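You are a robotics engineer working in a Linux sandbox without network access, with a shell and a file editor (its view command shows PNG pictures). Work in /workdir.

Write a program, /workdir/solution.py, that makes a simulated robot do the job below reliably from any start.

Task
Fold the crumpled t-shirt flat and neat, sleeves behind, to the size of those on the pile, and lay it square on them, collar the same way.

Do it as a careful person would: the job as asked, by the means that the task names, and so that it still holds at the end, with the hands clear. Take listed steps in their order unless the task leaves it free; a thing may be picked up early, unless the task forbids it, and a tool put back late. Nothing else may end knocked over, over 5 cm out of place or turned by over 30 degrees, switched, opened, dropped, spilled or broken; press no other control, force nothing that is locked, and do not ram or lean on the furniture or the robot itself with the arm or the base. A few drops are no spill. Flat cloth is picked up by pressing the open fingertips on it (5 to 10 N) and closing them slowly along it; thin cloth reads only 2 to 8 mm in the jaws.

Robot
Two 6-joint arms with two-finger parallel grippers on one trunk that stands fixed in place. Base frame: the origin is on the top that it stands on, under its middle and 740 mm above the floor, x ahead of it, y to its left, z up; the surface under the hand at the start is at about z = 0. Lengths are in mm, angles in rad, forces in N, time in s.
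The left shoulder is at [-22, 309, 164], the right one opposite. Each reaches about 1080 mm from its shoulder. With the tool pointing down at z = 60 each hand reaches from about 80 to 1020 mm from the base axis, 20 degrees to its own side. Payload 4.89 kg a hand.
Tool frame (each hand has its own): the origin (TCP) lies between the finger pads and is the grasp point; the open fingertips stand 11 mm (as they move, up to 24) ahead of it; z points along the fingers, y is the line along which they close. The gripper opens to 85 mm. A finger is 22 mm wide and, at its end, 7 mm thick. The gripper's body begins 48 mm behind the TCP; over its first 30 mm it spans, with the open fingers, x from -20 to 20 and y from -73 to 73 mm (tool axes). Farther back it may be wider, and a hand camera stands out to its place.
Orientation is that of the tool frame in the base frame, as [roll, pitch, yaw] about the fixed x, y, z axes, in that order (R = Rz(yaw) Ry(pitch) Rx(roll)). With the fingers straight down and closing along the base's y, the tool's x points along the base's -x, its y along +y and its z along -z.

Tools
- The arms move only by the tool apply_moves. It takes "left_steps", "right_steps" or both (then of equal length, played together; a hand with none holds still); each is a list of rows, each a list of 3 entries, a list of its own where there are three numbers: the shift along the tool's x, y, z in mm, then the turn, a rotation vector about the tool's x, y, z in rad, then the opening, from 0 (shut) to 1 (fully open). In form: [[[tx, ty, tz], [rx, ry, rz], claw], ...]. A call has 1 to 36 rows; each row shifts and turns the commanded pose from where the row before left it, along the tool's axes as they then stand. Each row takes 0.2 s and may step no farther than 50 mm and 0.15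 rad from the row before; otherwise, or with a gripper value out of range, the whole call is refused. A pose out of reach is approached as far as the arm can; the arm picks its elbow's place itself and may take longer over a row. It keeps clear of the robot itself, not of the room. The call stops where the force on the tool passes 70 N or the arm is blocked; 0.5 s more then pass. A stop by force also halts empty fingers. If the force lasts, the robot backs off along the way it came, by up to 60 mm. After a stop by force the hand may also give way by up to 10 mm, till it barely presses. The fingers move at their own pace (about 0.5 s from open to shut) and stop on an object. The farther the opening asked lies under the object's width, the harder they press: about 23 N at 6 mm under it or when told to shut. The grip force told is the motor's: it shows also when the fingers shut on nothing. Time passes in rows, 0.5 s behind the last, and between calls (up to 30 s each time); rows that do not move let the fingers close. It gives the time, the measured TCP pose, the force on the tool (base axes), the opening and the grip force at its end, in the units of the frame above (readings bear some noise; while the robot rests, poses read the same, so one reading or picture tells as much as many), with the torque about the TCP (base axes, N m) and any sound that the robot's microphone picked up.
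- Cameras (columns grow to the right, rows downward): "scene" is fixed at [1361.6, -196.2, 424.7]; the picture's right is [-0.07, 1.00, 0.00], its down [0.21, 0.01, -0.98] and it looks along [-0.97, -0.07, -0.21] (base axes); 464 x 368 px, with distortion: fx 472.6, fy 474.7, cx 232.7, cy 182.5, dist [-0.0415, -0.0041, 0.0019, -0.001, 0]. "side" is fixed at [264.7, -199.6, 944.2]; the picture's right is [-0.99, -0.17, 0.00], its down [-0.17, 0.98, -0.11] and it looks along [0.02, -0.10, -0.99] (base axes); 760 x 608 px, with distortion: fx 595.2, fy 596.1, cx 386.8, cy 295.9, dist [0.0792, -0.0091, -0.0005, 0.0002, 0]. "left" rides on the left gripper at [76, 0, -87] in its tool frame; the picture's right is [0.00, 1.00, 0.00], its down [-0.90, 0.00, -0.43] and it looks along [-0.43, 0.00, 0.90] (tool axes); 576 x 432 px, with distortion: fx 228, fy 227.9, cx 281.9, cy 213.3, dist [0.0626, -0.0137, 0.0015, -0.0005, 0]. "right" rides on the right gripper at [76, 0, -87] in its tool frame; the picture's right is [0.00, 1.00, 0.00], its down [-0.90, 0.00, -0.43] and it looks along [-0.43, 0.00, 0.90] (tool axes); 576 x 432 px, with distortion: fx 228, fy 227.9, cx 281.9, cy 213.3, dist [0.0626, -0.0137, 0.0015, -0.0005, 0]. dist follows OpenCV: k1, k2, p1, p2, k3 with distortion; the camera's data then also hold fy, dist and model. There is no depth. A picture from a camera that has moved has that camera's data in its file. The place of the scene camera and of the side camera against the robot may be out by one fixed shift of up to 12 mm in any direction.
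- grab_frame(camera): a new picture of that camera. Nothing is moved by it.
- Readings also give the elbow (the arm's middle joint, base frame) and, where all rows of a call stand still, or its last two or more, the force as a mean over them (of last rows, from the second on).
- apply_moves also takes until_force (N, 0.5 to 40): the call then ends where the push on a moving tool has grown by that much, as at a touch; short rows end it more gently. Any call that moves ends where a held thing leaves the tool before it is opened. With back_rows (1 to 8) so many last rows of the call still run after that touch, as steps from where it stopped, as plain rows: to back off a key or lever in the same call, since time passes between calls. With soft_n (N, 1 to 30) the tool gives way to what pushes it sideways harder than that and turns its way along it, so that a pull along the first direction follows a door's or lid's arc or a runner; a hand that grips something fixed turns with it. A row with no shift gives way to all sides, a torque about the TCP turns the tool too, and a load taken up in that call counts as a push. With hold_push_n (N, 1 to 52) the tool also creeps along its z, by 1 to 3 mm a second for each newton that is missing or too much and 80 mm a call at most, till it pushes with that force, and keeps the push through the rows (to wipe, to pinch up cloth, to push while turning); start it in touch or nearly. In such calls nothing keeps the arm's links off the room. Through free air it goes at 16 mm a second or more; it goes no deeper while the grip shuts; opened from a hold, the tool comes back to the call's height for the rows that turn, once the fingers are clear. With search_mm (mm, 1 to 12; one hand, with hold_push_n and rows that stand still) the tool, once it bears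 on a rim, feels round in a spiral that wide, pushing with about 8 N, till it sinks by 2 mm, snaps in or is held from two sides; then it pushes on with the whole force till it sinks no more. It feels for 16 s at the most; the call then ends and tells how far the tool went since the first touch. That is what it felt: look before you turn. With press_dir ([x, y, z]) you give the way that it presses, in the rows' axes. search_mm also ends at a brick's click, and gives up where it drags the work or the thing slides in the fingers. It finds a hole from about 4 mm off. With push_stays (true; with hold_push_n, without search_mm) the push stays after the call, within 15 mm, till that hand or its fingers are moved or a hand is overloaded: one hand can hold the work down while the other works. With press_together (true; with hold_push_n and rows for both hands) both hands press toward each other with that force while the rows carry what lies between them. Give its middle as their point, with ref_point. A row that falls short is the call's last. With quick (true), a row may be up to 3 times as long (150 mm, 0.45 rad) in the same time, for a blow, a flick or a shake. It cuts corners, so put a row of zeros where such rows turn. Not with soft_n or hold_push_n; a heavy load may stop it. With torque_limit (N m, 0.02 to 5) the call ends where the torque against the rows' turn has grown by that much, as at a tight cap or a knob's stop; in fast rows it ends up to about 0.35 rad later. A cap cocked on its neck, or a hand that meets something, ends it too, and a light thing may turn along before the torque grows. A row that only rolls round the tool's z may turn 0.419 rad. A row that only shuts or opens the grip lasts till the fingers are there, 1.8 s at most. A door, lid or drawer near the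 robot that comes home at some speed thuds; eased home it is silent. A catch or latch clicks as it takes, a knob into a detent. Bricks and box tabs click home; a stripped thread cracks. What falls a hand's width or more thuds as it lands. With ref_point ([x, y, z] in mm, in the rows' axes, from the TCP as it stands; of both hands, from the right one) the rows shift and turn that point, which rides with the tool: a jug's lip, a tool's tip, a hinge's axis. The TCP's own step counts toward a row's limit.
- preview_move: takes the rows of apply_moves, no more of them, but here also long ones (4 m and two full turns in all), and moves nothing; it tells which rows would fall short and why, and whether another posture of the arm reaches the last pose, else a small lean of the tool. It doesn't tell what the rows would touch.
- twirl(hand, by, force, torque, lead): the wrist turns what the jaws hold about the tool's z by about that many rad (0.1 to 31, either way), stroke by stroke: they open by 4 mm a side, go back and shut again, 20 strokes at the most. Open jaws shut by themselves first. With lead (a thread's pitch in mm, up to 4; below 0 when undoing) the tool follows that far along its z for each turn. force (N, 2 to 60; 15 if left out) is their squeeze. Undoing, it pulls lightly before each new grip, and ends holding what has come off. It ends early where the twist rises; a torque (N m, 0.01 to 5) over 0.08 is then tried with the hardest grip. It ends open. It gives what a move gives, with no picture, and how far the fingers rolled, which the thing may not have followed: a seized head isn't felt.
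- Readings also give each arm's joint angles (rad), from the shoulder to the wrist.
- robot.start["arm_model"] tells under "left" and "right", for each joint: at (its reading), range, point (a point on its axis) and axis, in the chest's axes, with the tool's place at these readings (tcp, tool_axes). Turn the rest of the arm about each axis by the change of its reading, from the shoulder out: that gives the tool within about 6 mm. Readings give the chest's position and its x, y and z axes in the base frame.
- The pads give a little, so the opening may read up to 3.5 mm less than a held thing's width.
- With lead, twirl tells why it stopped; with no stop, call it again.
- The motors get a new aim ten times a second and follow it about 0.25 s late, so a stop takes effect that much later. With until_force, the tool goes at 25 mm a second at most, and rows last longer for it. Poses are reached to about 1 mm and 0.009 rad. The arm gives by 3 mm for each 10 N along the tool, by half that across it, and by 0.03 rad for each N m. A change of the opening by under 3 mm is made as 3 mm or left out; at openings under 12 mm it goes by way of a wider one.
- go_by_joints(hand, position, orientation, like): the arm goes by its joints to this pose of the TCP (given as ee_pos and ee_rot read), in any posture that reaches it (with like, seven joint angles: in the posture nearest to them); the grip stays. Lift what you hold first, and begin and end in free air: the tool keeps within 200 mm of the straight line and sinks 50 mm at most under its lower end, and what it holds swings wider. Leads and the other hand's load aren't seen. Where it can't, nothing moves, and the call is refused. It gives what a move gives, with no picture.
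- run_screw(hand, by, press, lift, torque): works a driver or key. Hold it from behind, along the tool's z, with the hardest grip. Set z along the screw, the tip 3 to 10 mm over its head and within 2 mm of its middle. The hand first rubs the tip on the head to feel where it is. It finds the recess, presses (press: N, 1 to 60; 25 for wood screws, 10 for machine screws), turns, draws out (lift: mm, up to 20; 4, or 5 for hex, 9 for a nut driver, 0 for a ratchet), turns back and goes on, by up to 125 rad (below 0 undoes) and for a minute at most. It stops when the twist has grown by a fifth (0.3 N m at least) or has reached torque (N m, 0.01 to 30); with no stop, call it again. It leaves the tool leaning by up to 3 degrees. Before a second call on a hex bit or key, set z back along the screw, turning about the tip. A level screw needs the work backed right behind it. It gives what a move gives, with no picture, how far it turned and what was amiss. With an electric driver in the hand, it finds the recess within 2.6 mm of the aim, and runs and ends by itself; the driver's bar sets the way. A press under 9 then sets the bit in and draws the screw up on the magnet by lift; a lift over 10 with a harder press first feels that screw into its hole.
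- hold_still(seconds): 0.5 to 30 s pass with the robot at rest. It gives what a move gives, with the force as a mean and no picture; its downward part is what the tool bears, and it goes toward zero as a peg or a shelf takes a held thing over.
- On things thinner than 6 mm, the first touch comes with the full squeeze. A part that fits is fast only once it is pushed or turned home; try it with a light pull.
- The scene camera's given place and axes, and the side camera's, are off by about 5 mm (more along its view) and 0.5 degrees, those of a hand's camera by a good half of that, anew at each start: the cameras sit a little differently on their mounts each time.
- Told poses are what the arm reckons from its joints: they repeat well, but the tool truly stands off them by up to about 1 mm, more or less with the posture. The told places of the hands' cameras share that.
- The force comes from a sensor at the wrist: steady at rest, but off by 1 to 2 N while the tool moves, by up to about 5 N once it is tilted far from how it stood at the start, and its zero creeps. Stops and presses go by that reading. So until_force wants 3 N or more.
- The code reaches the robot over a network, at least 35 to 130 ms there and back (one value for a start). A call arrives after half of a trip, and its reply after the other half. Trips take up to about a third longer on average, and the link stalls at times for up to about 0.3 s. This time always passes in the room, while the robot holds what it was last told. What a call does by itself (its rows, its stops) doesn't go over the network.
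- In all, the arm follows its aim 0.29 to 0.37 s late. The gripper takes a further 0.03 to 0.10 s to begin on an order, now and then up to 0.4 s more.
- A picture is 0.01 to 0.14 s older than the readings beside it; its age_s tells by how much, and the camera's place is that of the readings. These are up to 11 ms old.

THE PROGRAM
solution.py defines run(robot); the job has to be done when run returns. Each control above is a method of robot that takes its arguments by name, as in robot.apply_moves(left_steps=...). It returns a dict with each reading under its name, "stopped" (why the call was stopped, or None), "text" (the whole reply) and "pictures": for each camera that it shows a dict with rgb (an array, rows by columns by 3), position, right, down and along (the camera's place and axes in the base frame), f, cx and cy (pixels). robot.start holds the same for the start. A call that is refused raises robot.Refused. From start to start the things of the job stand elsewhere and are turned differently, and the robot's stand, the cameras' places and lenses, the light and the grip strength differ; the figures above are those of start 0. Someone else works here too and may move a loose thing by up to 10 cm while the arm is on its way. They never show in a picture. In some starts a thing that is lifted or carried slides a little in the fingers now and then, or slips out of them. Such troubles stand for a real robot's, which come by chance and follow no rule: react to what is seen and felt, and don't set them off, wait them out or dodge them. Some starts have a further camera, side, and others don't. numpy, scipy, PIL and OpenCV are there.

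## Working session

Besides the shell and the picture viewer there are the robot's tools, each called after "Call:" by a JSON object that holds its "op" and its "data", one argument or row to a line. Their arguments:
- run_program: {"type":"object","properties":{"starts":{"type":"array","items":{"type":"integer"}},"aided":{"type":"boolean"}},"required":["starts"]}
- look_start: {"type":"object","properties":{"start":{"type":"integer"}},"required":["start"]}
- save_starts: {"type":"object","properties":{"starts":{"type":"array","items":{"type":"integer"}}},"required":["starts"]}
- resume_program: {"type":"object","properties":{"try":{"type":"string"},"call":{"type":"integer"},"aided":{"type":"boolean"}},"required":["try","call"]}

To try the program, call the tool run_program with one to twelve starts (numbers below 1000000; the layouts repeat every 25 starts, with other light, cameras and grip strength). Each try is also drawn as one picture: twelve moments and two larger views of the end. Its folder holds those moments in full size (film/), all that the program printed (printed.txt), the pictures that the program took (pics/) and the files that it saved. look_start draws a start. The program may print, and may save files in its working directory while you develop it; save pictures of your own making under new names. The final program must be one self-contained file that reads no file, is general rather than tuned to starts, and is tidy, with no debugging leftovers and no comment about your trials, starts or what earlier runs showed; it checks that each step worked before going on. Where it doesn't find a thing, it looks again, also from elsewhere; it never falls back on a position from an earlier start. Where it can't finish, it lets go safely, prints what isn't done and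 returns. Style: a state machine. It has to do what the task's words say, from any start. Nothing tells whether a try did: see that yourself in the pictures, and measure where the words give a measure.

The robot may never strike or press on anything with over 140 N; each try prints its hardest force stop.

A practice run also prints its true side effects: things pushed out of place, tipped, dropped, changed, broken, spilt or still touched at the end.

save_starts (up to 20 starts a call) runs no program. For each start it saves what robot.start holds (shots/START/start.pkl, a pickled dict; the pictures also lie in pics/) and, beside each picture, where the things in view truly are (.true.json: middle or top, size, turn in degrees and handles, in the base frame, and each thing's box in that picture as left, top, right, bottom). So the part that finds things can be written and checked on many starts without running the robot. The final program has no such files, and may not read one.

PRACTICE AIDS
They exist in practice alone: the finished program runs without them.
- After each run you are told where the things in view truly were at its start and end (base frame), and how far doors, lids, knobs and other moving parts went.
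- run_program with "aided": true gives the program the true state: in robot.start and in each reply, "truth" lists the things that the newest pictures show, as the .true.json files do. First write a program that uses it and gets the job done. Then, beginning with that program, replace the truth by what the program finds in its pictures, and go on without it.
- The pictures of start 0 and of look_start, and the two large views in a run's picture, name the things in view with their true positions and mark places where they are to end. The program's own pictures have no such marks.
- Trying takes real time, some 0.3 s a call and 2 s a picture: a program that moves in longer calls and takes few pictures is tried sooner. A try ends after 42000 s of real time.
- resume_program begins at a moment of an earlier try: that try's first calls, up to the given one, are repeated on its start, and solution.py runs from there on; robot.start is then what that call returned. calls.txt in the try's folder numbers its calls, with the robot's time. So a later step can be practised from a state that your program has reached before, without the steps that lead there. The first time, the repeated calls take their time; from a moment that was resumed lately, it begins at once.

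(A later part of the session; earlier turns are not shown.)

```bash
cd /workdir; sed -n 1,280p src/job.py
```

```text
# ---------------------------------------------------------------- the job

class GiveUp(Exception):
    """The job cannot be finished."""


class Job:
    """A state machine: each state does one step, checks it and returns the next state.

    The shirt is hung from two grips and dragged in over the table's edge, each time by better grips: two far-apart
    tips, the shoulders, the hem, and last the line of the cross fold, which leaves it doubled with the chest on top.
    Then it is hung from the line of one side fold and laid on the pile to and fro, so that both sides go under."""
    LOOKOUT = {"left": (300, -80, 560), "right": (330, -580, 560)}
    ASIDE = {"left": (420, 300, 450), "right": (430, -620, 330)}
    ROPE = {"left": [(440, -200, 860), (430, -145, 760), (330, 70, 510), (315, 80, 420)],
            "right": [(440, -150, 860), (430, -200, 760), (405, -480, 490), (405, -500, 420)]}
    BY_ROPE = {"left": (380, -60, 500), "right": (380, -470, 500)}
    OVER_PILE = np.array([20.0, -20.0, 530.0])
    OPENING, WIDE_OPENING, PRESS = 0.42, 0.66, 7.0
    TWO_LAYERS, FOUR_LAYERS = 2.55, 4.6
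    EDGE_IN, SIDE_IN = 21.0, 19.0
    GATHERED, FOLD_TAKES = 17.0, 10.0
    # The fingertips' way over the pile: across it, from its middle away from the work place; above its top; their lean.
    TO_AND_FRO = ((-314, 545, 0), (-274, 452, 0), (-94, 302, 0.1), (86, 262, 0.5), (227, 257, 0.62), (212, 217, 0.62),
                  (112, 200, 0.6), (11, 115, 0.5), (-54, 58, 0.5), (-122, 22, 0.5))
    LAST_RESTART, MOST_TIME = 480.0, 850.0

    def __init__(self, robot):
        self.rig = Rig(robot)
        self.left, self.right = self.rig["left"], self.rig["right"]
        self.edge = self.pile_patch = self.pile = self.pile_top = self.pile_print = None
        self.sight = self.lay = self.doubled = self.held = None
        self.poses = self.span = self.drop = self.grip_depths = self.line = self.from_fold = None
        self.missed, self.gathered = [], {}

    def run(self):
        state = self.find_pile
        while state is not None:
            restarts = state in (self.find_pile, self.survey, self.take_sleeves, self.take_off)
            if self.rig.time > (self.LAST_RESTART if restarts else self.MOST_TIME):
                raise GiveUp("it took too many attempts")
            try:
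                state = state()
            except Stopped:
                state = self.recover

    # ---- looking

    def go(self, places, yaw=0.0):
        """Lifts empty hands and takes them to places, by a way round where they would meet."""
        paths = {}
        for hand, place in places.items():
            arm = self.rig[hand]
            here, goal = arm.pose[:3], arm.at(place[:3], place[3] if len(place) > 3 else yaw)
            clear = np.r_[here[:2] + 0.3 * (goal[:2] - here[:2]), max(here[2], min(goal[2], 200))]
            back = here - 36 * arm.turn[:, 2]
            paths[hand] = [np.r_[back, arm.pose[3:]], arm.at(back + 45 * UP, prefer=arm.pose[4:]), arm.at(clear), goal] if here[2] < 180 else [goal]
        plans = [paths]
        if len(paths) == 2:
            first = {hand: path[:-2] for hand, path in paths.items()}
            wide = {hand: first[hand] + [self.outward(hand), path[-1]] for hand, path in paths.items()}
            plans += [wide] + [{**paths, hand: wide[hand]} for hand in HANDS]
            plans += [{**wide, hand: (first[hand] or [self.rig[hand].pose]) * 2 + paths[hand]} for hand in HANDS]
        self.rig.move(self.roomiest(plans), pace=95)

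    def outward(self, hand):
        arm = self.rig[hand]
        return arm.at([max(arm.pose[0], 380), arm.pose[1] + 90 * arm.side, max(arm.pose[2], 200)])

    def roomiest(self, plans):
        rooms = []
        for plan in plans:
            rooms.append(self.rig.room(plan))
            if rooms[-1] > 35:
                break
        return plans[int(np.argmax(rooms))]

    def views(self, places):
        self.go(places)
        return [self.rig.picture(hand) for hand in places]

    def folded_patches(self, plan):
        """The blue patches that look like a folded shirt, the squarest first."""
        found = []
        for patch in patches(plan.blue & (plan.xy[..., 0] < self.edge + 25), 60000):
            lengths = cv2.minAreaRect(rim(patch))[1]
            found.append((patch.sum() / (lengths[0] * lengths[1]), max(lengths) / min(lengths), patch))
        return [patch for fill, aspect, patch in sorted(found, key=lambda f: -f[0]) if fill > 0.86 and aspect < 1.7]

    def see_shirt(self, views, z, between=(-math.inf, math.inf)):
        """What lies on the table beside the pile, taken to be at some height."""
        plan = Plan(views, z)
        was = plan.xy[self.pile_patch > 0].mean(0)
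        for patch in self.folded_patches(plan):
            if dist(plan.xy[patch > 0].mean(0), was) < 150 and abs(patch.sum() / self.pile_patch.sum() - 1) < 0.12:
                self.pile_patch = patch
        beyond = plan.xy[..., 0] - self.edge
        on_table = (beyond < -16) | ((beyond < 6) & ((plan.blue > 0) | (plan.colour[..., 1] > 0.78)))
        known = plan.seen & on_table & (cv2.dilate(self.pile_patch, disc(6)) == 0)
        known &= (plan.xy[..., 1] > between[0]) & (plan.xy[..., 1] < between[1])
        found = patches(plan.blue & known, 3000)
        self.sight = Sight(plan, found[0], known.astype(np.uint8)) if found else None
        return self.sight is not None and len(self.sight.border) > 20

    def measure_pile(self):
        """Feels for the pile's height and takes its outline from above."""
        middle = Plan([]).xy[self.pile_patch > 0].mean(0)
        if self.pile_top is None:
            spot = middle + [40, -30]
            self.go({"left": [*spot, 130]})
            try:
                self.rig.move({"left": [self.left.at([*spot, 100]), self.left.at([*spot, 20])]}, pace=[48, 10], until_force=3.0)
            except Stopped:
                pass
            self.pile_top = self.left.position[2] - 11
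        views = self.views({"left": [*middle + self.OVER_PILE[:2], self.OVER_PILE[2]]})
        plan = Plan(views, 0.4 * self.pile_top)
        found = [patch for patch in self.folded_patches(plan) if dist(plan.xy[patch > 0].mean(0), middle) < 150]
        if found:
            self.pile = Packet(Sight(plan, found[0], plan.seen.astype(np.uint8)))
            self.pile_print = self.pile.print_in(Plan(views, self.pile_top))
        return bool(found)

    def beside_pile(self, gap):
        """The y that lies so far from the pile's near side."""
        return self.pile.middle[1] - self.pile.width / 2 - gap

    # ---- handling

    def pinch_pose(self, hand, place, yaw, z=30.0):
        return self.rig[hand].at([*place, z], yaw, along=direction(yaw))

    def tip_pose(self, hand, place, inward):
        pose = self.pinch_pose(hand, place, wrap(inward + 1.0, math.pi) - 1.0)
        return pose if self.rig[hand].can_roll(pose) else self.pinch_pose(hand, place, pose[3] + math.pi * -np.sign(pose[3]))

    def poses_across(self, places):
        """Pinches for the left and the right hand that raise one ridge between two places."""
        return {hand: self.pinch_pose(hand, place, heading(places[1] - places[0])) for hand, place in zip(HANDS, places)}

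    def approach(self, poses):
        """The ways down to some poses: straight, or in low from farther out where the arms would meet."""
        def ways(entry, lift):
            return {hand: [self.rig[hand].at(entry(pose), pose[3], prefer=pose[4:]), pose + [0, 0, lift, 0, 0, 0], pose]
                    for hand, pose in poses.items()}
        return self.roomiest([ways(lambda pose: pose[:3] + [0, 0, 130], 24), ways(lambda pose: [max(pose[0], 340), pose[1], 110], 50),
                              ways(lambda pose: pose[:3] + [90, 60, 100], 40)])

    def pinch(self, poses, least=TWO_LAYERS, opening=OPENING, nudge=None):
        """Presses the open fingertips on the cloth and shuts them along it; again, further in, where they catch too little."""
        hands, self.gathered = list(poses), dict.fromkeys(poses, 0.0)
        self.rig.move(self.approach(poses), pace=[95, 55, 12], opening=opening)
        for attempt in range(3):
            if attempt:
                opening += 0.06
                paths = {}
                for hand in hands:
                    self.gathered[hand] += self.GATHERED * self.rig[hand].holding
                    pose = self.rig[hand].pose
                    place = pose[:2] + nudge[hand] if nudge else self.sight.inward(pose[:2], self.sight.depth(pose[:2])[0] + 6)[0]
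                    deeper = np.r_[place, pose[2:]]
                    paths[hand] = [end + [0, 0, lift, 0, 0, 0] for end, lift in ((pose, 1), (pose, 2), (pose, 25), (deeper, 25), (deeper, 3))]
                self.rig.move(paths, pace=25, opening=opening)
            self.rig.fingers(hands, [opening] * 3 + [*np.linspace(opening, 0, round(opening / 0.09) + 1)], hold_push_n=self.PRESS + attempt)
            hands = [hand for hand in hands if self.rig[hand].width < least]
            if not hands:
                break
        missed = [pose for hand, pose in poses.items() if not self.rig[hand].holding]
        if missed:
            self.missed += missed
            self.let_go(poses)
        else:
            self.missed, self.held = [], None
        return not missed

    def let_go(self, hands=HANDS):
        self.rig.fingers(hands, [self.OPENING])

    def sweep(self, pairs, pace):
        self.rig.move(dict(zip(HANDS, zip(*pairs))), pace=pace)

    def abreast(self, x, y, z):
        """Poses for hands that hold the shirt along the table's edge, by the place midway between their fingertips."""
        poses = [arm.tips_at(np.array([x, y + arm.side * self.span / 2, z]), -QUARTER, along=(1, 0)) for arm in (self.left, self.right)]
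        return [pose + [0, 0, 12 * abs(math.sin(pose[4])), 0, 0, 0] for pose in poses]

    def past_base(self, y, gap):
        """The least x for the shirt's middle at some y that keeps its right end so far from the right arm's base."""
        base = self.right.base
        return base[0] + math.sqrt(max(gap ** 2 - (y - self.span / 2 - base[1]) ** 2, 0))

    def lane(self):
        """The place (x, y) for laying the shirt down as far in and to the left as the pile and the right arm's base allow."""
        y = min(60, self.beside_pile(60)) - self.span / 2
        return max(self.edge - 390, self.past_base(y, 125)), y

    def hang(self, x, y, z):
        """Lifts the shirt by both hands."""
        hung = self.abreast(x, y, z)
        rise = [arm.at([*(0.75 * arm.pose[:2] + 0.25 * pose[:2]), max(arm.pose[2], 260)], 0.75 * arm.pose[3] - 0.25 * QUARTER)
                for arm, pose in zip((self.left, self.right), hung)]
        self.sweep([rise, hung], 75)

    def hang_taut(self, y, z, steps, most):
        """Lifts the shirt, draws the hands apart over the table until it is taut, and takes it out beyond the edge."""
        self.hang(self.edge - 110, y, z)
        for _ in range(8):
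            tension = (self.right.force - self.left.force)[1] / 2
            if tension < 11 and (tension > 3.0 or self.span > most - 5):
                break
            self.span += -30 if tension >= 11 else min(np.interp(tension, [1.0, 2.6], steps), most - self.span)
            self.sweep([self.abreast(self.edge - 110, y, z)], 48)
        self.sweep([self.abreast(self.edge + 65, y, z)], 48)

    def drag_in(self, x, y, z):
        """Lowers the hanging shirt beside the table and drags it in over the edge, to lie flat behind the hands."""
        way = (self.edge + 85, z - 80), (self.edge + 65, 44), (x + 90, 18), (x + 20, 12), (x, 11)
        self.sweep([self.abreast(ahead, y, height) for ahead, height in way], [70, 70, 50, 24, 10])

    # ---- choosing grips

    def can_pinch(self, hand, pose):
        """Whether a hand reaches a place on the table with both fingertips level, and has not missed there."""
        lean = pose[4:]
        return (pose[0] < self.edge - 18 and dist(pose, (0, 0)) > 170 and self.pile.beyond(pose[:2])[0] > 45
                and (pose[1] > -400 if hand == "left" else pose[1] < 160)
                and np.linalg.norm(lean) < 0.62 and abs(lean @ direction(pose[3] + QUARTER)) < 0.1
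                and self.rig[hand].can_roll(pose) and all(dist(pose, place) > 35 for place in self.missed))

    def choose_pair(self, pair):
        """Whether the left and the right hand can take two grips at once."""
        if pair[0].place[1] < pair[1].place[1] + 100:
            return False
        self.poses = {}
        for hand, grip in zip(HANDS, pair):
            yaw = wrap(grip.ridge + QUARTER, math.pi) - QUARTER
            poses = (self.pinch_pose(hand, grip.place, yaw + turn) for turn in (0, 0.35, -0.35, 0.7, -0.7, 1.05, -1.05))
            self.poses[hand] = next((pose for pose in poses if self.can_pinch(hand, pose)), None)
        if any(pose is None for pose in self.poses.values()) or self.rig.room(self.approach(self.poses)) < 25:
            return False
        self.span = dist(pair[0].point, pair[1].point) - 50
        self.drop = Outline.LENGTH - (pair[0].point[1] + pair[1].point[1]) / 2
        return True

    def choose_shoulders(self):
        """Picks a pinch on each shoulder or sleeve, the wearer's right for the left hand, so that the shirt ends face up."""
        def cost(pair):
            return sum(grip.cost + 0.2 * abs(abs(grip.point[0]) - 215) for grip in pair) + 0.1 * abs(pair[0].point[1] - pair[1].point[1])

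        lay = self.lay
        grips = [grip for grip in (*lay.top_grips(), *lay.tip_grips(), *lay.end_grips()) if grip.point[1] < 300 and abs(grip.point[0]) > 150]
        pairs = [sorted((one, other), key=lambda grip: -grip.place[1]) for one in grips for other in grips if one.point[0] > 0 > other.point[0]]
        return any(map(self.choose_pair, sorted((pair for pair in pairs if pair[0].point[0] * lay.right_side >= 0), key=cost)))

    def choose_side(self):
        """Picks a pinch on a hip or else on a sleeve: on the wearer's right for the left hand, or the other way round."""
        for u, v in ((213, 530), (213, 480), (213, 575), (305, 235), (325, 190), (280, 265), (270, 160)):
            for grip in filter(None, (self.lay.grip((side * u, v), (1, 0), 4) for side in (1, -1))):
                to_left = grip.point[0] * self.lay.right_side or grip.place[1] - self.sight.middle[1]
                if self.choose_pinch("left" if to_left > 0 else "right", grip.place, grip.ridge):
                    return True
        return False

    def choose_pinch(self, hand, place, ridge):
        poses = (self.tip_pose(hand, place, ridge + turn) for turn in (0, 0.5, -0.5, 1.0, -1.0))
        self.poses = {hand: next((pose for pose in poses if self.can_pinch(hand, pose)), None)}
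        return self.poses[hand] is not None

    def choose_tip(self, worth):
        """Picks the place of the cloth's rim that is worth most."""
        for hand in HANDS[::-1]:
            for place in self.sight.rim[np.argsort(-worth)][::12]:
                if self.choose_pinch(hand, *self.sight.inward(place, 26)):
                    return
        raise GiveUp("the shirt lies out of reach")

    # ---- states: from a heap to a flat shirt
```

```bash
cd /workdir; sed -n 281,545p src/job.py; cat src/main.py; cat src/dev.py src/e12.py
```

```text
    def find_pile(self):
        for places in (self.LOOKOUT, {"left": (380, 200, 560), "right": (330, -760, 560)}):
            plan = Plan(self.views(places), 0.0)
            self.edge = plan.front_edge()
            found = self.folded_patches(plan)
            if found:
                self.pile_patch = found[0]
                break
        else:
            raise GiveUp("the pile was not found")
        if plan.xy[self.pile_patch > 0].mean(0)[1] < 100 or self.edge > 640:
            raise GiveUp("the pile or the table's free edge lies where both hands cannot work")
        return self.survey if self.measure_pile() else self.find_pile

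    def survey(self):
        """Looks at the shirt and picks the best grips that lie open."""
        held, self.lay = self.held, None
        if not (self.see_shirt(self.views(self.LOOKOUT), 4.0 if held is not None else 15.0)
                or self.see_shirt(self.views({"left": (200, 0, 560), "right": (250, -780, 560)}), 15.0)):
            raise GiveUp("the shirt is not on the table")
        rim, off = self.sight.rim, self.sight.rim - self.sight.middle
        worth = np.linalg.norm(off, axis=1) + 150 * (off[:, 1] > 0)
        if held is not None:
            self.lay = Lay(self.sight, held)
            worth = np.linalg.norm(rim[:, None] - held, axis=2).min(1)
            if self.lay.misfit < 0.5:
                if self.choose_shoulders():
                    return self.take_shoulders
                if self.choose_side():
                    return self.draw_out
        self.choose_tip(worth)
        return self.draw_out

    def draw_out(self):
        """Takes the shirt by one hand."""
        (hand, pose), = self.poses.items()
        aside = {"left": self.ASIDE["left"], "right": np.minimum(self.ASIDE["right"], [math.inf, pose[1] - 420, math.inf])}
        self.go({**aside, hand: [*pose[:2], 300]}, pose[3] / 2)
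        return self.lay_rope if self.pinch(self.poses, 2.0) else self.survey

    def holder(self):
        """The hand that holds the shirt, and the other."""
        return (self.left, self.right) if self.left.holding else (self.right, self.left)

    def lay_rope(self):
        """Hangs the shirt from one hand and lowers its tail, the part farthest from the grip, on the table."""
        arm, other = self.holder()
        high, *way = self.ROPE[arm.name]
        aside = other.at(self.ASIDE[other.name])
        self.rig.move({arm.name: [arm.at([*(arm.pose[:2] + high[:2]) / 2, max(arm.pose[2], 380)]), arm.at(high, -QUARTER)],
                       other.name: [aside]}, pace=80)
        self.rig.move({arm.name: [arm.at(place) for place in way], other.name: [aside, other.at(self.BY_ROPE[other.name], 0.0)]}, pace=60)
        return self.take_tail

    def take_tail(self):
        """Pinches that tail with the other hand."""
        arm, other = self.holder()
        head = arm.pose
        if not self.see_shirt([self.rig.picture(other.name)], 10.0, sorted(head[1] + other.side * np.array([20, 700]))):
            return self.set_down
        sight = self.sight
        place, inward = sight.inward(sight.rim[np.argmax(np.linalg.norm(sight.rim - head[:2], axis=1))], 17)
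        if not self.pinch({other.name: self.tip_pose(other.name, np.minimum(place, (self.edge - 18, math.inf)), inward)}, 2.0):
            return self.recover
        self.span = min(dist(place, head) + head[2] - 100, 660)
        return self.spread

    def spread(self):
        """Pulls the shirt taut between those two grips and lays it on the table, folded once along that line."""
        self.hang_taut(-300, 545, (48, 22), 800)
        self.drag_in(*self.lane(), 545)
        self.put_down()
        return self.survey

    def put_down(self):
        self.held = np.array([self.left.tips[:2], self.right.tips[:2]])
        self.let_go()

    def take_shoulders(self):
        """Pinches both shoulders."""
        return self.show_hem if self.pinch(self.poses) else self.survey

    def show_hem(self):
        """Hangs the shirt by its shoulders, draws it in until the hem is seen on the table, and puts its top down short of it."""
        self.hang_taut(-300, self.drop + 20, (36, 16), 740)
        x, y = self.lane()
        upper_arm = self.right.limbs(self.abreast(x + 120, y, 300)[1])[:3]
        free = max(x, *(max(a[0], b[0]) + radius + 20 for a, b, radius in upper_arm))
        z = self.drop - (self.edge - free) + 60
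        way = (self.edge + 85, self.drop - 60), (self.edge + 60, 200), (max(free, self.edge - 220), 170), (free, z)
        self.sweep([self.abreast(ahead, y, height) for ahead, height in way], [70, 70, 52, 40])
        while z < self.drop and self.hangs_over(y):
            z += 30
            self.sweep([self.abreast(free, y, z)], 40)
        self.sweep([self.abreast(free, y, 50), self.abreast(x, y, 45)], [50, 35])
        self.put_down()
        return self.take_hem

    def hangs_over(self, y):
        plan = Plan([self.rig.picture(hand) for hand in HANDS])
        at_edge = (np.abs(plan.xy[..., 0] - (self.edge - 25)) < 6) & (np.abs(plan.xy[..., 1] - y) < 260)
        return (at_edge & (plan.blue > 0)).sum() > 20

    def take_hem(self):
        """Checks that the hem lies open and pinches its two corners."""
        y = self.lane()[1]
        if not self.see_shirt(self.views({"left": (400, y + 200, 470), "right": (400, y - 200, 470)}), 2.0):
            return self.survey
        end = End(self.sight, math.pi, 60)
        places = end.frame.world([(self.EDGE_IN, way * (end.width / 2 - self.SIDE_IN)) for way in (1, -1)])
        if not end.is_whole() or self.sight.depth(places).min() < 9 or places[:, 0].max() > self.edge - 18:
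            return self.survey
        if not self.pinch(self.poses_across(places)):
            return self.take_hem if len(self.missed) < 3 else self.survey
        self.grip_depths = [end.frame.local(arm.pose[:2])[0, 0] + self.gathered[arm.name] for arm in (self.left, self.right)]
        self.span = dist(self.left.pose, self.right.pose) + 4
        return self.lay_by_hem

    def lay_by_hem(self):
        """Lays the shirt flat and face up, the hem nearest; its top stays hanging over the edge."""
        y = self.beside_pile(275)
        self.hang_taut(y, 680, (18, 10), 2 * Outline.HALF)
        self.drag_in(max(self.edge - 400, self.past_base(y, 110)), y, 680)
        return self.take_waist

    # ---- states: folding

    def take_waist(self):
        """Pinches both sides on the line of the cross fold: hand by hand, so that the shirt cannot slide off."""
        hem = [arm.tips[:2] - [depth, 0] for arm, depth in zip((self.left, self.right), self.grip_depths)]
        line = Frame(np.mean(hem, axis=0) + [Outline.LENGTH - self.pile.length + self.FOLD_TAKES, 0], np.subtract(*hem)[::-1] * [1, -1])
        self.let_go(["left"])
        if not self.see_shirt(self.views({"left": (320, line.origin[1] + 60, 520)}), 2.0):
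            return self.recover
        line = Frame(line.origin, line.along + slant(self.sight, line, -220, 30) / 2 * line.across)
        right, left = sides(self.sight, line, -70, 10)
        if not abs(right - left - 2 * Outline.HALF) < End.SLACK:
            return self.recover
        poses = self.poses_across(line.world([(0, left + self.SIDE_IN), (0, right - self.SIDE_IN)]))
        if not self.pinch({"left": poses["left"]}, nudge={"left": (0, -5)}):
            return self.recover
        self.let_go(["right"])
        self.go({"right": [*poses["right"][:2], 160]}, poses["right"][3])
        if not self.pinch({"right": poses["right"]}, nudge={"right": (0, 5)}):
            return self.recover
        self.span = dist(self.left.pose, self.right.pose) + 10
        return self.fold_across

    def fold_across(self):
        """Hangs the shirt from that line and lays it down doubled, the hem's half underneath."""
        y = self.beside_pile(400)
        self.hang(self.edge + 65, y, 430)
        self.drag_in(self.edge - 372, y, 430)
        self.put_down()
        return self.take_side

    def take_side(self):
        """Checks the doubled shirt, and pinches both its halves at the two ends of its left side's line of fold."""
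        y = self.beside_pile(400)
        self.go({"left": self.ASIDE["left"], "right": (400, y - 220, 500)})
        self.measure_pile()
        self.go({"left": (315, y + 80, 490, -math.pi)})
        if not self.see_shirt([self.rig.picture("left")], 4.0):
            return self.survey
        self.doubled = doubled = Doubled(self.sight, self.pile.length)
        if not self.sight.shows_print(doubled.places):
            self.held = None
            return self.survey
        if not doubled.is_square(self.pile.length):
            return self.take_sleeves
        across = -self.pile.width / 2 - 3
        hem_at = 2 * doubled.length - Outline.LENGTH + 8
        far, near = doubled.places([(across, max(hem_at, Outline.top(across)) + 12), (across, doubled.length)])
        inward = unit(far - near)
        near += (self.EDGE_IN - doubled.fold.frame.local(near)[0, 0]) * inward
        poses = {"left": self.pinch_pose("left", far, heading(inward) - math.pi), "right": self.pinch_pose("right", near, heading(inward))}
        if not self.pinch(poses, self.FOUR_LAYERS, self.WIDE_OPENING, {"left": -9 * inward, "right": 5 * inward}):
            return self.take_side if len(self.missed) < 3 else self.take_sleeves
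        far, near = self.left.pose[:2], self.right.pose[:2]
        self.line, self.span = Frame((far + near) / 2, far - near), dist(far, near) + 6
        self.from_fold = doubled.fold.frame.local(self.line.origin)[0, 0]
        return self.turn_about

    def take_sleeves(self):
        """Pinches the sleeves where they stick out of the doubled shirt, to lay it flat anew."""
        rim, self.missed = self.sight.rim, []
        places = [self.sight.inward(rim[np.argmax(way * rim[:, 1])], 18)[0] for way in (1, -1)]
        pair = [Grip(np.array([way * dist(*places) / 2, Outline.SLEEVE[1]]), place, -QUARTER, 0.0) for way, place in zip((1, -1), places)]
        return self.take_shoulders if self.choose_pair(pair) else self.survey

    def in_line(self, middle, turn, z, lean=0.0):
        """Poses for hands that hold the shirt along a line of some heading, the left hand ahead on it."""
        prefer = lean * direction(turn - QUARTER)
        return [arm.tips_at(np.r_[middle + arm.side * self.span / 2 * direction(turn), z], turn + roll, direction(turn + along), more * prefer)
                for arm, roll, along, more in ((self.left, -math.pi, 0.0, 1.0), (self.right, 0.0, QUARTER, 1.4))]

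    def over_pile(self, across, height, lean, along=-5.0):
        """Poses for those hands by the pile: across it, from its middle away from the work place, and above its top."""
        along += (self.pile.length + self.doubled.length) / 2 - self.from_fold
        return self.in_line(self.pile.frame.world([along, -across])[0], heading(self.pile.frame.along) + math.pi, self.pile_top + height, lean)

    def turn_about(self):
        """Hangs the shirt from that line and turns it about, so that its collar points the way of the pile's."""
        line, goal = self.line, self.over_pile(*self.TO_AND_FRO[0])
        first, last = heading(line.along), heading(self.pile.frame.along) + math.pi
        turned, high = (goal[0][:2] + goal[1][:2]) / 2, self.pile_top + self.TO_AND_FRO[0][1]
        lift = [self.in_line(line.world([0, aside])[0], first, z) for aside, z in ((20, 90), (20, 280))]
        turn = [self.in_line(line.origin + (turned - line.origin) * part, first + (last - first) * part, min(high, 280 + 1400 * part))
                for part in np.linspace(0, 1, 9)[1:]]
        self.sweep(lift + turn, [35, 55, 60, 60] + [40] * 6)
        return self.stack

    def stack(self):
        """Drags the shirt's lower side on to the pile, and lays the rest back over it."""
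        way = [self.over_pile(*step) for step in self.TO_AND_FRO[1:]]
        self.sweep(way, [34] * (len(way) - 1) + [20])
        self.let_go()
        return self.inspect

    def inspect(self):
        """Checks from above that nothing hangs over the pile's edges, and that the print lies where the pile's does."""
        self.go({"left": [*self.pile.middle + self.OVER_PILE[:2], self.OVER_PILE[2]], "right": self.ASIDE["right"]})
        plan = Plan([self.rig.picture("left")], self.pile_top + 17)
        found = [patch for patch in patches(plan.blue & (plan.xy[..., 0] < self.edge + 60), 30000) if plan.sample(patch, self.pile.middle)[0]]
        overhang = self.pile.beyond(plan.places(rim(found[0]))).max() if found else math.inf
        astray = np.abs(self.pile.print_in(plan) - self.pile_print).max()
        return None if overhang < 20 and astray < 21 else self.take_off

    def take_off(self):
        """Pinches a shirt that lies badly on the pile beside its collar, where nothing is folded under, to begin anew."""
        place = self.pile.frame.world([44, 88])[0]
        pose = self.pinch_pose("left", place, heading(place - self.left.base[:2]), self.pile_top + 34)
        return self.lay_rope if self.pinch({"left": pose}, 2.0, nudge={"left": 15 * self.pile.frame.along}) else self.inspect

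    # ---- states: after troubles

    def recover(self):
        """After a slip, a stop or a failed step: a hand that still holds the shirt draws it out anew."""
        self.held = None
        if clearance(self.left.limbs(), self.right.limbs()) < 15:
            self.rig.move({hand: [arm.at(arm.pose[:3] + [0, 60 * arm.side, 0], prefer=arm.pose[4:])] for hand, arm in self.rig.arm.items()})
        arm, other = self.holder()
        self.let_go([other.name] if arm.holding else HANDS)
        if not arm.holding:
            return self.survey
        self.go({other.name: self.ASIDE[other.name]})
        return self.set_down if len(self.missed) > 1 else self.lay_rope

    def set_down(self):
        """Lowers the shirt on the table from the one hand that holds it."""
        arm, other = self.holder()
        self.go({other.name: self.ASIDE[other.name]})
        self.rig.move({arm.name: [arm.at([self.edge - 220, -200, z]) for z in (560, 80)]}, pace=60)
        self.let_go()
        self.missed = []
        return self.survey

    def withdraw(self):
        """Puts down what a hand still holds, and takes both hands clear."""
        with suppress(Stopped, self.rig.robot.Refused):
            if self.recover() != self.survey:
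                self.set_down()
        with suppress(Stopped, self.rig.robot.Refused):
            self.let_go()
            self.go(self.ASIDE)


def run(robot):
    job = Job(robot)
    try:
        job.run()
    except (GiveUp, robot.Refused) as reason:
        job.withdraw()
        print(f"Not done: the shirt does not lie neatly folded on the pile ({reason}).")
    else:
        print("Done: the shirt lies folded on the pile.")

import pickle, time
class Enough(Exception): pass
class DevRobot:
    def __init__(s,robot):
        s.limit=1e9; s.r=robot; s.start=dict(robot.start); s.start.setdefault('chest position',[0,0,164]); s.start.setdefault('arm_model',{h:{'point':[[60,y,0]]} for h,y in zip(HANDS,(420,-420))}); s.Refused=robot.Refused; s.t0=time.time(); s.f=open('log.txt','w'); s.n=0; s.last=dict(robot.start); s.tag=''; s.calls=0
    def log(s,*a): print(*a,file=s.f,flush=True)
    def shirt(s):
        t=[t for t in (s.last.get('truth') or []) if 'neck' in t]
        return t[0] if t else None
    def apply_moves(s,**kw):
        if s.last.get('time',0)>s.limit: raise Enough()
        rep=s.r.apply_moves(**kw); s.calls+=1
        s.last.update({k:v for k,v in rep.items() if k!='truth'})
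        n=max(len(v) for k,v in kw.items() if k.endswith('steps'))
        f=lambda v:'['+' '.join('%.0f'%x for x in v)+']'
        g=lambda v:'['+' '.join('%.1f'%x for x in v)+']'
        s.log(f"#{s.calls} [{time.time()-s.t0:5.0f}] t={rep['time']} {s.tag} n={n} {'push' if 'hold_push_n' in kw else ''}",*[f"{h[0].upper()}{f(rep[h+'_ee_pos'])} w{rep[h+'_width']} F{g(rep[h+'_contact_force'])}" for h in HANDS], 'STOP '+rep['stopped'][:90] if rep['stopped'] else '')
        known=('time','left_','right_','chest','left joints','right joints','stops so far','stopped in','hardest press')
        extra=[l for l in rep['text'].split('\n') if l and not l.startswith(known)]
        if extra: s.log('     text:',' | '.join(extra)[:500])
        return rep
    def grab_frame(s,camera):
        rep=s.r.grab_frame(camera=camera); s.calls+=1
        if rep.get('truth'): s.last['truth']=rep['truth']
        s.n+=1
        p=dict(rep['pictures'][camera]); p['state']={k:v for k,v in s.last.items() if k not in('pictures','text')}; p['camera']=camera
        p['png']=cv2.imencode('.png',np.asarray(p.pop('rgb')))[1]
        pickle.dump(p,open(f'p{s.n:03d}_{s.tag}_{camera}.pkl','wb'))
        t=s.shirt()
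        s.log(f"#{s.calls} pic {s.n} {camera} {s.tag}",([[round(x) for x in c] for c in t['own_corners']+[t['neck']]],t['lies_open']) if t and rep.get('truth') else '')
        return rep
    def __getattr__(s,name):
        def call(**kw):
            s.calls+=1
            return getattr(s.r,name)(**kw)
        return call

def dev_top(plan,marks=(),label='',box=(0,620,-900,480),scale=1.0):
    im=np.clip(plan.colour*[215,208,190],0,255).astype('u1')
    i0,i1=[int((x-plan.LOW[0])/2) for x in box[:2]]; j0,j1=[int((y-plan.LOW[1])/2) for y in box[2:]]
    im=im[i0:i1,j0:j1][::-1,::-1,::-1].copy()
    def px(p): return (int(((box[3]-p[1])/2-0.5)*scale),int(((box[1]-p[0])/2-0.5)*scale))
    for x in range(-300,1000,100):
        for y in range(-1100,800,100): cv2.circle(im,px((x,y)),1,(0,0,255),-1)
    for m in marks:
        if isinstance(m[0],str):
            cv2.circle(im,px(m[1]),3,m[2],1); cv2.putText(im,m[0],(px(m[1])[0]+4,px(m[1])[1]-3),0,0.4,m[2],1)
        else: cv2.polylines(im,[np.array([px(q) for q in m[0]])],True,m[1],1)
    cv2.putText(im,label,(4,14),0,0.45,(255,0,255),1)
    return im

STATES=('find_pile','survey','draw_out','lay_rope','take_tail','spread','take_shoulders','show_hem','take_hem','lay_by_hem','take_waist','fold_across','take_side','turn_about','stack','inspect','recover','take_sleeves','take_off','set_down')
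def instrument(job,r,limit=1e9):
    count=[0]
    def wrapped(name,f):
        def g():
            r.tag=name
            if r.last.get('time',0)>limit and name in('draw_out',): raise Enough()
            r.log('--',name,'at call',r.calls); sight,pile=job.sight,job.pile
            nxt=None
            try: nxt=f()
            finally:
              try:
               if job.sight is not None and job.sight is not sight:
                count[0]+=1; mk=[]; to=getattr(nxt,'tag',None); lab=f"{count[0]} t={r.last.get('time')} {name}>{to}"
                t=r.shirt(); S=job.sight
                if t: mk+=[(n,c,(0,255,255)) for n,c in zip(['HR','HL','SL','SR','N'],t['own_corners']+[t['neck']])]
                lay=job.lay
                if name=='survey' and lay:
                    O=FLAT.corners; O=np.concatenate([np.linspace(a,b,20) for a,b in zip(O,np.roll(O,-1,0))])
                    mk.append(([lay.place(p) for p in O],(0,255,0)))
                    lab+=f' mis {lay.misfit:.2f} right {lay.right_side}'
                    r.log('   halves',lay.halves.round(2).tolist(),lay.crease.stretch,'span',job.span)
                if to in('draw_out','take_shoulders'): mk+=[(h[0],p,(255,255,255)) for h,p in job.poses.items()]
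                elif name!='survey': mk+=[(h[0],job.rig[h].pose,(255,255,255)) for h in HANDS if job.rig[h].holding]
                if name in('take_hem','take_waist'):
                    e=End(S,math.pi*(name=='take_hem'),60); lab+=f' w {e.width:.0f} st {e.straight:.0f} at {e.frame.origin.round()} {math.degrees(heading(-e.frame.along)):.1f}'
                    mk.append((e.frame.world([(0,-236),(0,236),(75,236),(75,-236)]),(0,255,0)))
                if name=='take_waist': lab+=f' depths {np.round(job.grip_depths)}'
                if name=='take_side' and job.doubled:
                    d=job.doubled; lab+=f' w {d.fold.width:.0f} st {d.fold.straight:.0f} l {d.length:.0f} sk {d.skew:.3f} as {d.aside:.0f} mis {d.misfit:.1f}'
                    mk.append((d.places(Outline(472,d.length).corners),(0,255,0)))
                    r.log('   fold',d.fold.frame.origin.round(),round(math.degrees(heading(d.fold.frame.along)),1))
                if name=='inspect' and getattr(job,'packet',None):
                    s=job.packet; lab+=f' w {s.width:.0f} l {s.length:.0f} bulge {s.bulge:.0f} mis {s.misfit:.1f} at {s.middle.round()} {math.degrees(heading(s.frame.along)):.1f}'
                    mk.append((s.frame.world(Outline(s.width,s.length).corners[:,::-1]),(0,255,0)))
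                if job.pile: mk.append((job.pile.frame.world(Outline(job.pile.width,job.pile.length).corners[:,::-1]),(0,128,255)))
                r.log('  ',lab); cv2.imwrite(f'v{count[0]:02d}.jpg',dev_top(job.sight.plan,mk,lab))
               if job.pile is not pile:
                p=job.pile; r.log('   pile',p.frame.world([p.length/2,0]).round(),round(math.degrees(heading(p.frame.along)),1),round(p.width),round(p.length),'top',job.pile_top,'edge',job.edge)
              except Exception:
                import traceback; r.log('DEVBUG',traceback.format_exc())
            return nxt
        g.tag=name
        return g
    for name in STATES:
        if hasattr(job,name): setattr(job,name,wrapped(name,getattr(job,name)))
LAY={(309,-197):0,(304,-154):1,(289,-202):2,(281,-151):3,(270,-202):4,(284,-181):5,(298,-200):6,(241,-172):7,(286,-156):8,(326,-277):9,(274,-186):10,(296,-235):11,(338,-174):12,(284,-185):13,(244,-181):14,(261,-191):15,(275,-183):16,(286,-202):17,(322,-139):18,(305,-229):19,(340,-270):20,(293,-207):21,(346,-225):22,(314,-205):23,(260,-186):24}
def layout(r):
    if not r.shirt(): return -1
    c=r.shirt()['centre']; return LAY[min(LAY,key=lambda k:dist(k,c))]

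def dev_setup(job,y=292):
    job.edge=550.; job.pile_top=38.
    p=Packet.__new__(Packet); p.frame=Frame((163,y),(1,0)); p.width,p.length=279.,363.; job.pile=p
    plan=Plan([]); job.pile_patch=cv2.fillPoly(np.zeros(plan.seen.shape,np.uint8),[plan.pixels(p.frame.world(Outline(310,410).corners[:,::-1]-[20,0]))],1)


def run(robot):
    r=DevRobot(robot); r.log(time.ctime()); r.limit=LIMIT
    job=Job(r); k=layout(r)
    r.log('layout',k)
    def shots(*cams):
        for c in cams:
            if c in r.start['pictures']: r.grab_frame(camera=c)
    let_go=job.let_go
    def watched(*a):
        if r.tag in('fold_across','show_hem'): shots('scene')
        let_go(*a)
    job.let_go=watched
    global slant,sides
    def logged(f):
        def g(*a):
            v=f(*a)
            if r.tag=='take_waist': r.log('  ',f.__name__,np.round(v,3))
            return v
        return g
    slant,sides=logged(slant),logged(sides)
    pair=job.choose_pair
    def chosen(p):
        ok=pair(p)
        if ok: r.log('   grips',[(g.point.round().tolist(),g.place.round().tolist(),round(g.cost)) for g in p])
        return ok
    job.choose_pair=chosen
    look=job.inspect; picture=Rig.picture; last=[]
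    def pic(rig,c):
        last[:]=[picture(rig,c)]; return last[0]
    Rig.picture=pic
    forced=[]
    def inspect():
        nxt=look()
        plan=Plan(last,job.pile_top+17)
        found=[p for p in patches(plan.blue&(plan.xy[...,0]<job.edge+60),30000) if plan.sample(p,job.pile.middle)[0]]
        r.log('   overhang',[round(job.pile.beyond(plan.places(rim(p))).max()) for p in found],'astray',(job.pile.print_in(plan)-job.pile_print).round(),'neat',nxt is None)
        shots('scene','side'); r.log('FINAL',r.shirt())
        if k%4==1 and r.last['time']<LIMIT-35 and not forced: forced.append(1); return job.take_off
        return nxt
    job.inspect=inspect
    instrument(job,r,limit=LIMIT-60)
    try: job.run()
    except (Enough,GiveUp) as e: r.log('END',repr(e))
    except Exception:
        import traceback; r.log(traceback.format_exc()); print('crash')
    r.log(time.ctime())
LIMIT=240
```

View /workdir/view/a.png

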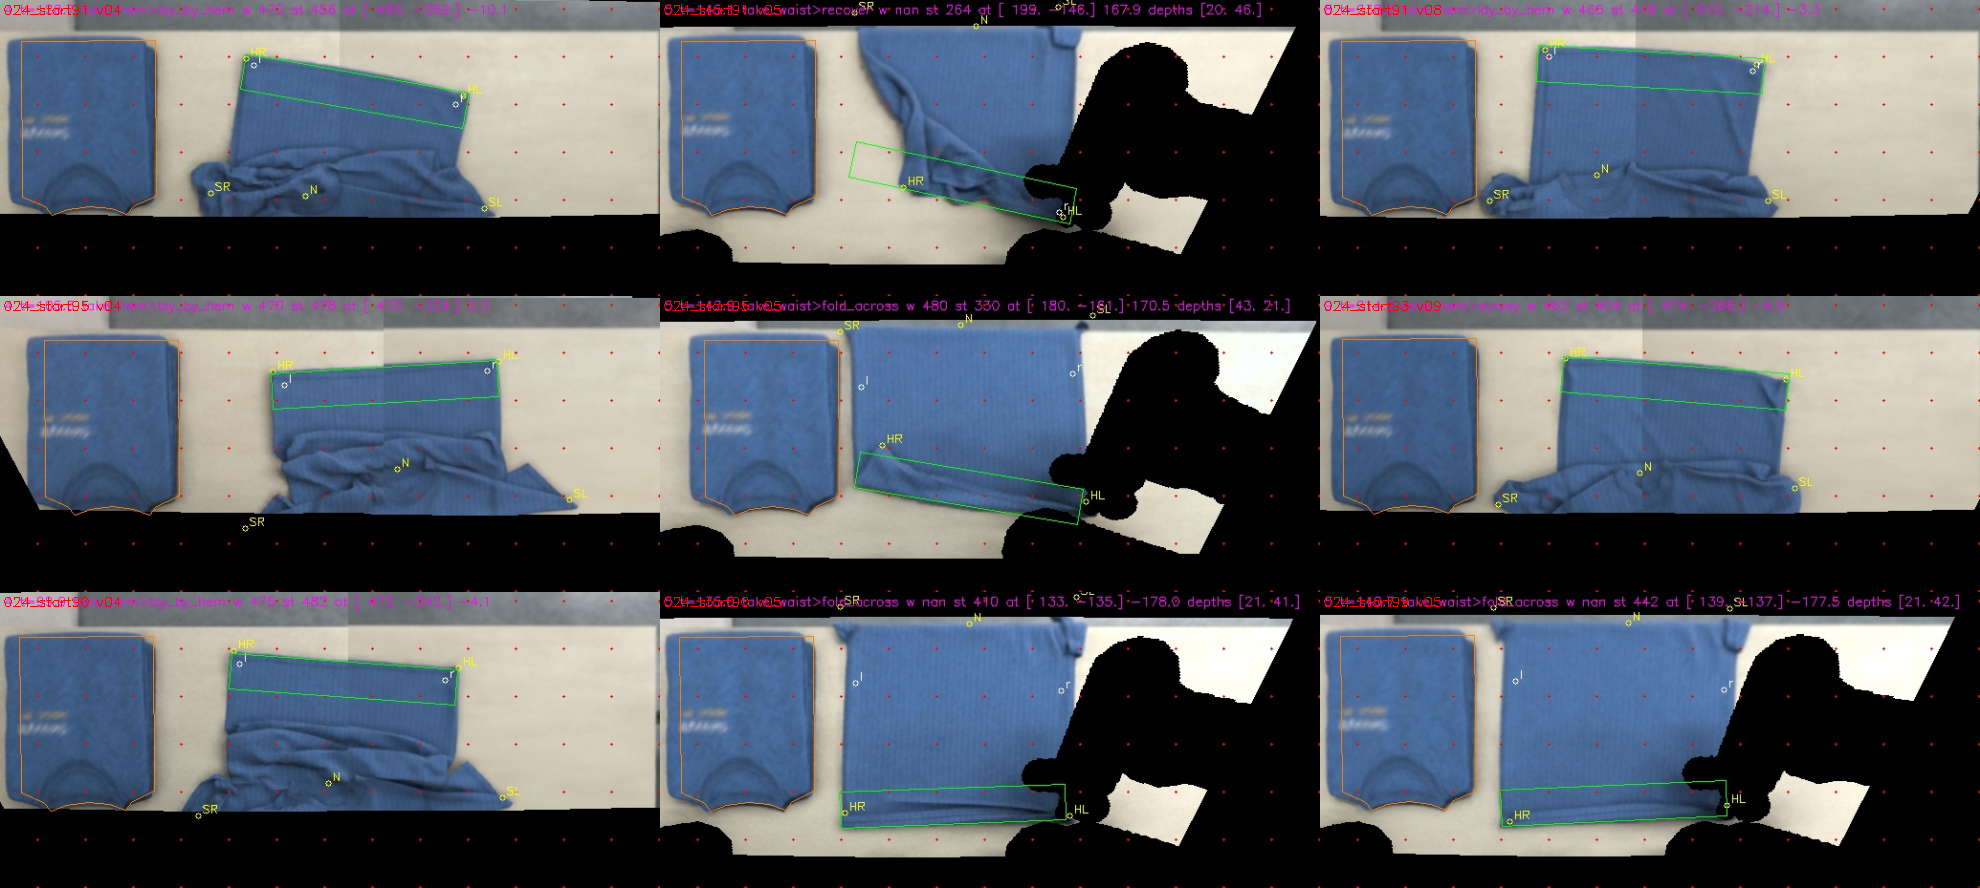

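```bash
cd /workdir; cat tools/t46.py; cat tools/lays.py; cat tools/b.sh; ls; ls -d */ | head -50; ls runs 2>/dev/null | tail -40
```

```text
exec(open('tools/lays.py').read())
import ast
for run in sys.argv[1:]:
    log=open(f'runs/{run}/log.txt').read()
    for blk in re.findall(r'-- take_hem(?:(?!-- take_hem).)*?-- lay_by_hem.*?take_side>[^\n]*',log,re.S):
        if 'recover' in blk: continue
        hem=re.findall(r'take_hem n=\d+ push L\[(\S+) (\S+) \S+\] w(\S+).*R\[(\S+) (\S+) \S+\] w(\S+)',blk)
        th=ast.literal_eval(re.findall(r'pic \d+ right take_hem (.*)',blk)[-1])[0]
        lay=re.findall(r'lay_by_hem n=\d+ +L\[(\S+) (\S+) \S+\].*R\[(\S+) (\S+) \S+\]',blk)[-1]
        tw=ast.literal_eval(re.findall(r'pic \d+ left take_waist (.*)',blk)[-1])[0]
        rows=re.findall(r'take_waist n=\d+ push L\[(\S+) (\S+) \S+\].*R\[(\S+) (\S+) \S+\]',blk)
        t=ast.literal_eval(re.findall(r'pic \d+ left take_side (.*)',blk)[-1])[0]
        g=re.search(r'fold \[ *(\S+) +(\S+) *\] (\S+)',blk); fo=m.Frame((float(g[1]),float(g[2])),m.direction(math.radians(float(g[3]))))
        loc=fo.local(np.array(t)[:,:2]).round()
        h=np.array(hem[-1],float); c=np.array(sorted([x[:2] for x in th[:2]],key=lambda p:-p[1]),float); fr=m.Frame(c[0],-(c[0]-c[1])[::-1]*[1,-1])
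        print(run[-2:],'hem d',fr.local([h[:2],h[3:5]])[:,0].round(),'w',h[2],h[5],len(hem),'| lay',lay[0],lay[2],'true hem x',[x[0] for x in tw[:2]],'Nz',tw[4][2],'| waist',rows[-1][0],rows[-1][2],len(rows),'| hem a',loc[:2,0],'L',loc[4,0]+17,'Nb',loc[4,1],re.search(r'depths \[.*\]',blk)[0],re.search(r'l \d+ sk \S+',blk)[0])
exec(open('tools/z.py').read())
import os,re,math
def lays(run):
    """(views, held, label) for each survey that follows a lay"""
    L=open(f'runs/{run}/log.txt').read().split('\n'); out=[]; ends=None; pics=[]
    for l in L:
        g=re.search(r'spread n=\d+ +L\[(\S+) (\S+) (\S+)\] w(\S+) .*R\[(\S+) (\S+) (\S+)\] w(\S+)',l)
        if g and float(g[3])<45 and float(g[4])<20 and ends is None: ends=np.array([[g[1],g[2]],[g[5],g[6]]],float)
        g=re.search(r'pic (\d+) \w+ survey',l)
        if g: pics.append(int(g[1]))
        if 'survey>' in l:
            if ends is not None: out.append((pics[-2:],ends,l.strip()))
            ends=None; pics=[]
    return out
class R: start={**d}
def job_for(run):
    vs=G(run,1,2); R.start={**d,**vs[1].state}; job=m.Job(R); p=m.Plan(vs,0.0); job.edge=p.front_edge(); job.pile_patch=job.folded_patches(p)[0]
    q=m.Packet.__new__(m.Packet); q.frame=m.Frame((163,294),(1,0)); q.width,q.length=279.,363.; job.pile=q; job.pile_top=38.
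    return job
def draw(job,lay,label,mk=()):
    O=m.FLAT.corners; O=np.concatenate([np.linspace(a,b,20) for a,b in zip(O,np.roll(O,-1,0))])
    im=m.dev_top(job.sight.plan,[([lay.place(p) for p in O],(0,255,0)),*mk],label,box=(40,600,-860,140))
    for p in job.sight.border[::4]: cv2.circle(im,(int((140-p[1])/2-.5),int((600-p[0])/2-.5)),1,(0,0,255),-1)
    return im
cd /workdir; cat src/core.py src/see.py src/job.py src/dev.py src/${1:-e12}.py > build.py
build.py
pics
runs
shots
solution.py
src
start0
tools
view
pics/
runs/
shots/
src/
start0/
tools/
view/
021_start59
021_start60
021_start61
021_start62
022_start63
022_start64
022_start65
022_start66
022_start67
022_start68
022_start69
022_start70
022_start71
022_start72
022_start73
022_start74
023_start75
023_start76
023_start77
023_start78
023_start79
023_start80
023_start81
023_start83
023_start84
023_start85
023_start86
023_start87
024_start88
024_start89
024_start90
024_start91
024_start92
024_start93
024_start94
024_start95
024_start96
024_start97
024_start98
024_start99
```

```bash
cd /workdir; cat tools/z.py; sh tools/b.sh; python3 tools/t46.py $(ls runs | grep -E '^02[234]') 2>&1 | cut -c1-260; ls runs/024_start89 | head -80
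```

```text
import sys; sys.path.insert(0,'tools')
from lib import *
m=module(('core','see','job','dev')); d=pickle.load(open('shots/0/start.pkl','rb'))
def V(f):
    p=loadp(f); st={**d,**p['state']}; v=m.View(p,p['camera'],{h:m.Arm(h,st) for h in m.HANDS}); v.state=st; return v
def G(run,*ns): return [V(glob.glob(f'runs/{run}/p{n:03d}*')[0]) for n in ns]
def crop(f,box,scale):
    im=loadp(glob.glob(f)[0])['rgb'][box[1]:box[3],box[0]:box[2],::-1]; return cv2.resize(im,None,fx=scale,fy=scale,interpolation=cv2.INTER_CUBIC)
75 hem d [30. 15.] w 4.0 2.9 1 | lay 143 165 true hem x [157, 146] Nz -229 | waist 411 411 2 | hem a [295. 281.] L 376.0 Nb -5.0 depths [21. 22.] l 382 sk 0.032
77 hem d [22. 14.] w 3.9 4.4 1 | lay 151 171 true hem x [160, 151] Nz -229 | waist 421 420 2 | hem a [296. 280.] L 376.0 Nb -14.0 depths [21. 21.] l 380 sk 0.036
80 hem d [27. 27.] w 5.9 3.2 2 | lay 146 166 true hem x [182, 160] Nz -200 | waist 408 410 2 | hem a [309. 306.] L 354.0 Nb -5.0 depths [27. 26.] l 356 sk 0.021
83 hem d [ 9. 25.] w 2.8 3.6 1 | lay 148 167 true hem x [121, 154] Nz -221 | waist 413 413 2 | hem a [284. 292.] L 378.0 Nb 9.0 depths [21. 21.] l 382 sk -0.050
87 hem d [12. 22.] w 3.5 4.0 1 | lay 149 170 true hem x [131, 160] Nz -228 | waist 420 420 3 | hem a [294. 291.] L 383.0 Nb -13.0 depths [20. 21.] l 378 sk 0.050
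89 hem d [20. 28.] w 5.5 3.2 1 | lay 151 170 true hem x [142, 167] Nz -219 | waist 440 436 2 | hem a [322. 318.] L 345.0 Nb 3.0 depths [21. 21.] l 346 sk 0.071
90 hem d [27. 28.] w 4.1 3.5 2 | lay 148 168 true hem x [156, 151] Nz -208 | waist 429 413 3 | hem a [318. 298.] L 360.0 Nb -7.0 depths [21. 41.] l 361 sk -0.014
92 hem d [23. 19.] w 5.3 4.9 1 | lay 154 172 true hem x [166, 165] Nz -232 | waist 441 443 3 | hem a [312. 319.] L 360.0 Nb -6.0 depths [21. 21.] l 353 sk 0.011
94 hem d [24. 26.] w 3.1 2.8 1 | lay 150 170 true hem x [164, 161] Nz -218 | waist 435 434 5 | hem a [306. 299.] L 361.0 Nb -16.0 depths [21. 21.] l 362 sk 0.036
95 hem d [30. 21.] w 7.9 5.2 2 | lay 170 187 true hem x [306, 189] Nz -239 | waist 429 456 2 | hem a [293. 289.] L 369.0 Nb -1.0 depths [43. 21.] l 375 sk -0.007
96 hem d [29. 25.] w 3.2 3.2 1 | lay 151 170 true hem x [165, 158] Nz -220 | waist 440 437 2 | hem a [326. 325.] L 343.0 Nb 3.0 depths [21. 21.] l 350 sk 0.121
96 hem d [24. 17.] w 7.7 7.1 1 | lay 151 171 true hem x [165, 154] Nz -234 | waist 436 442 2 | hem a [308. 311.] L 355.0 Nb 2.0 depths [22. 20.] l 356 sk 0.021
98 hem d [28. 25.] w 2.9 5.2 1 | lay 147 167 true hem x [166, 149] Nz -217 | waist 440 433 3 | hem a [330. 300.] L 352.0 Nb -13.0 depths [20. 21.] l 347 sk 0.039
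99 hem d [22. 26.] w 3.5 3.5 2 | lay 152 171 true hem x [139, 172] Nz -213 | waist 432 413 3 | hem a [312. 315.] L 363.0 Nb -4.0 depths [21. 42.] l 362 sk 0.011
calls.txt
film
film.png
log.txt
p001_find_pile_left.pkl
p002_find_pile_right.pkl
p003_find_pile_left.pkl
p004_survey_left.pkl
p005_survey_right.pkl
p006_take_tail_left.pkl
p007_survey_left.pkl
p008_survey_right.pkl
p009_show_hem_left.pkl
p010_show_hem_right.pkl
p011_show_hem_left.pkl
p012_show_hem_right.pkl
p013_show_hem_left.pkl
p014_show_hem_right.pkl
p015_show_hem_left.pkl
p016_show_hem_right.pkl
p017_show_hem_scene.pkl
p018_take_hem_left.pkl
p019_take_hem_right.pkl
p020_take_waist_left.pkl
p021_fold_across_scene.pkl
p022_take_side_left.pkl
p023_take_side_left.pkl
p024_show_hem_left.pkl
p025_show_hem_right.pkl
p026_show_hem_left.pkl
p027_show_hem_right.pkl
p028_show_hem_left.pkl
p029_show_hem_right.pkl
p030_show_hem_left.pkl
p031_show_hem_right.pkl
p032_show_hem_left.pkl
p033_show_hem_right.pkl
p034_show_hem_left.pkl
p035_show_hem_right.pkl
p036_show_hem_scene.pkl
p037_take_hem_left.pkl
p038_take_hem_right.pkl
p039_take_waist_left.pkl
pics
printed.txt
solution.py
v01.jpg
v02.jpg
v03.jpg
v04.jpg
v05.jpg
v06.jpg
v07.jpg
v08.jpg
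```

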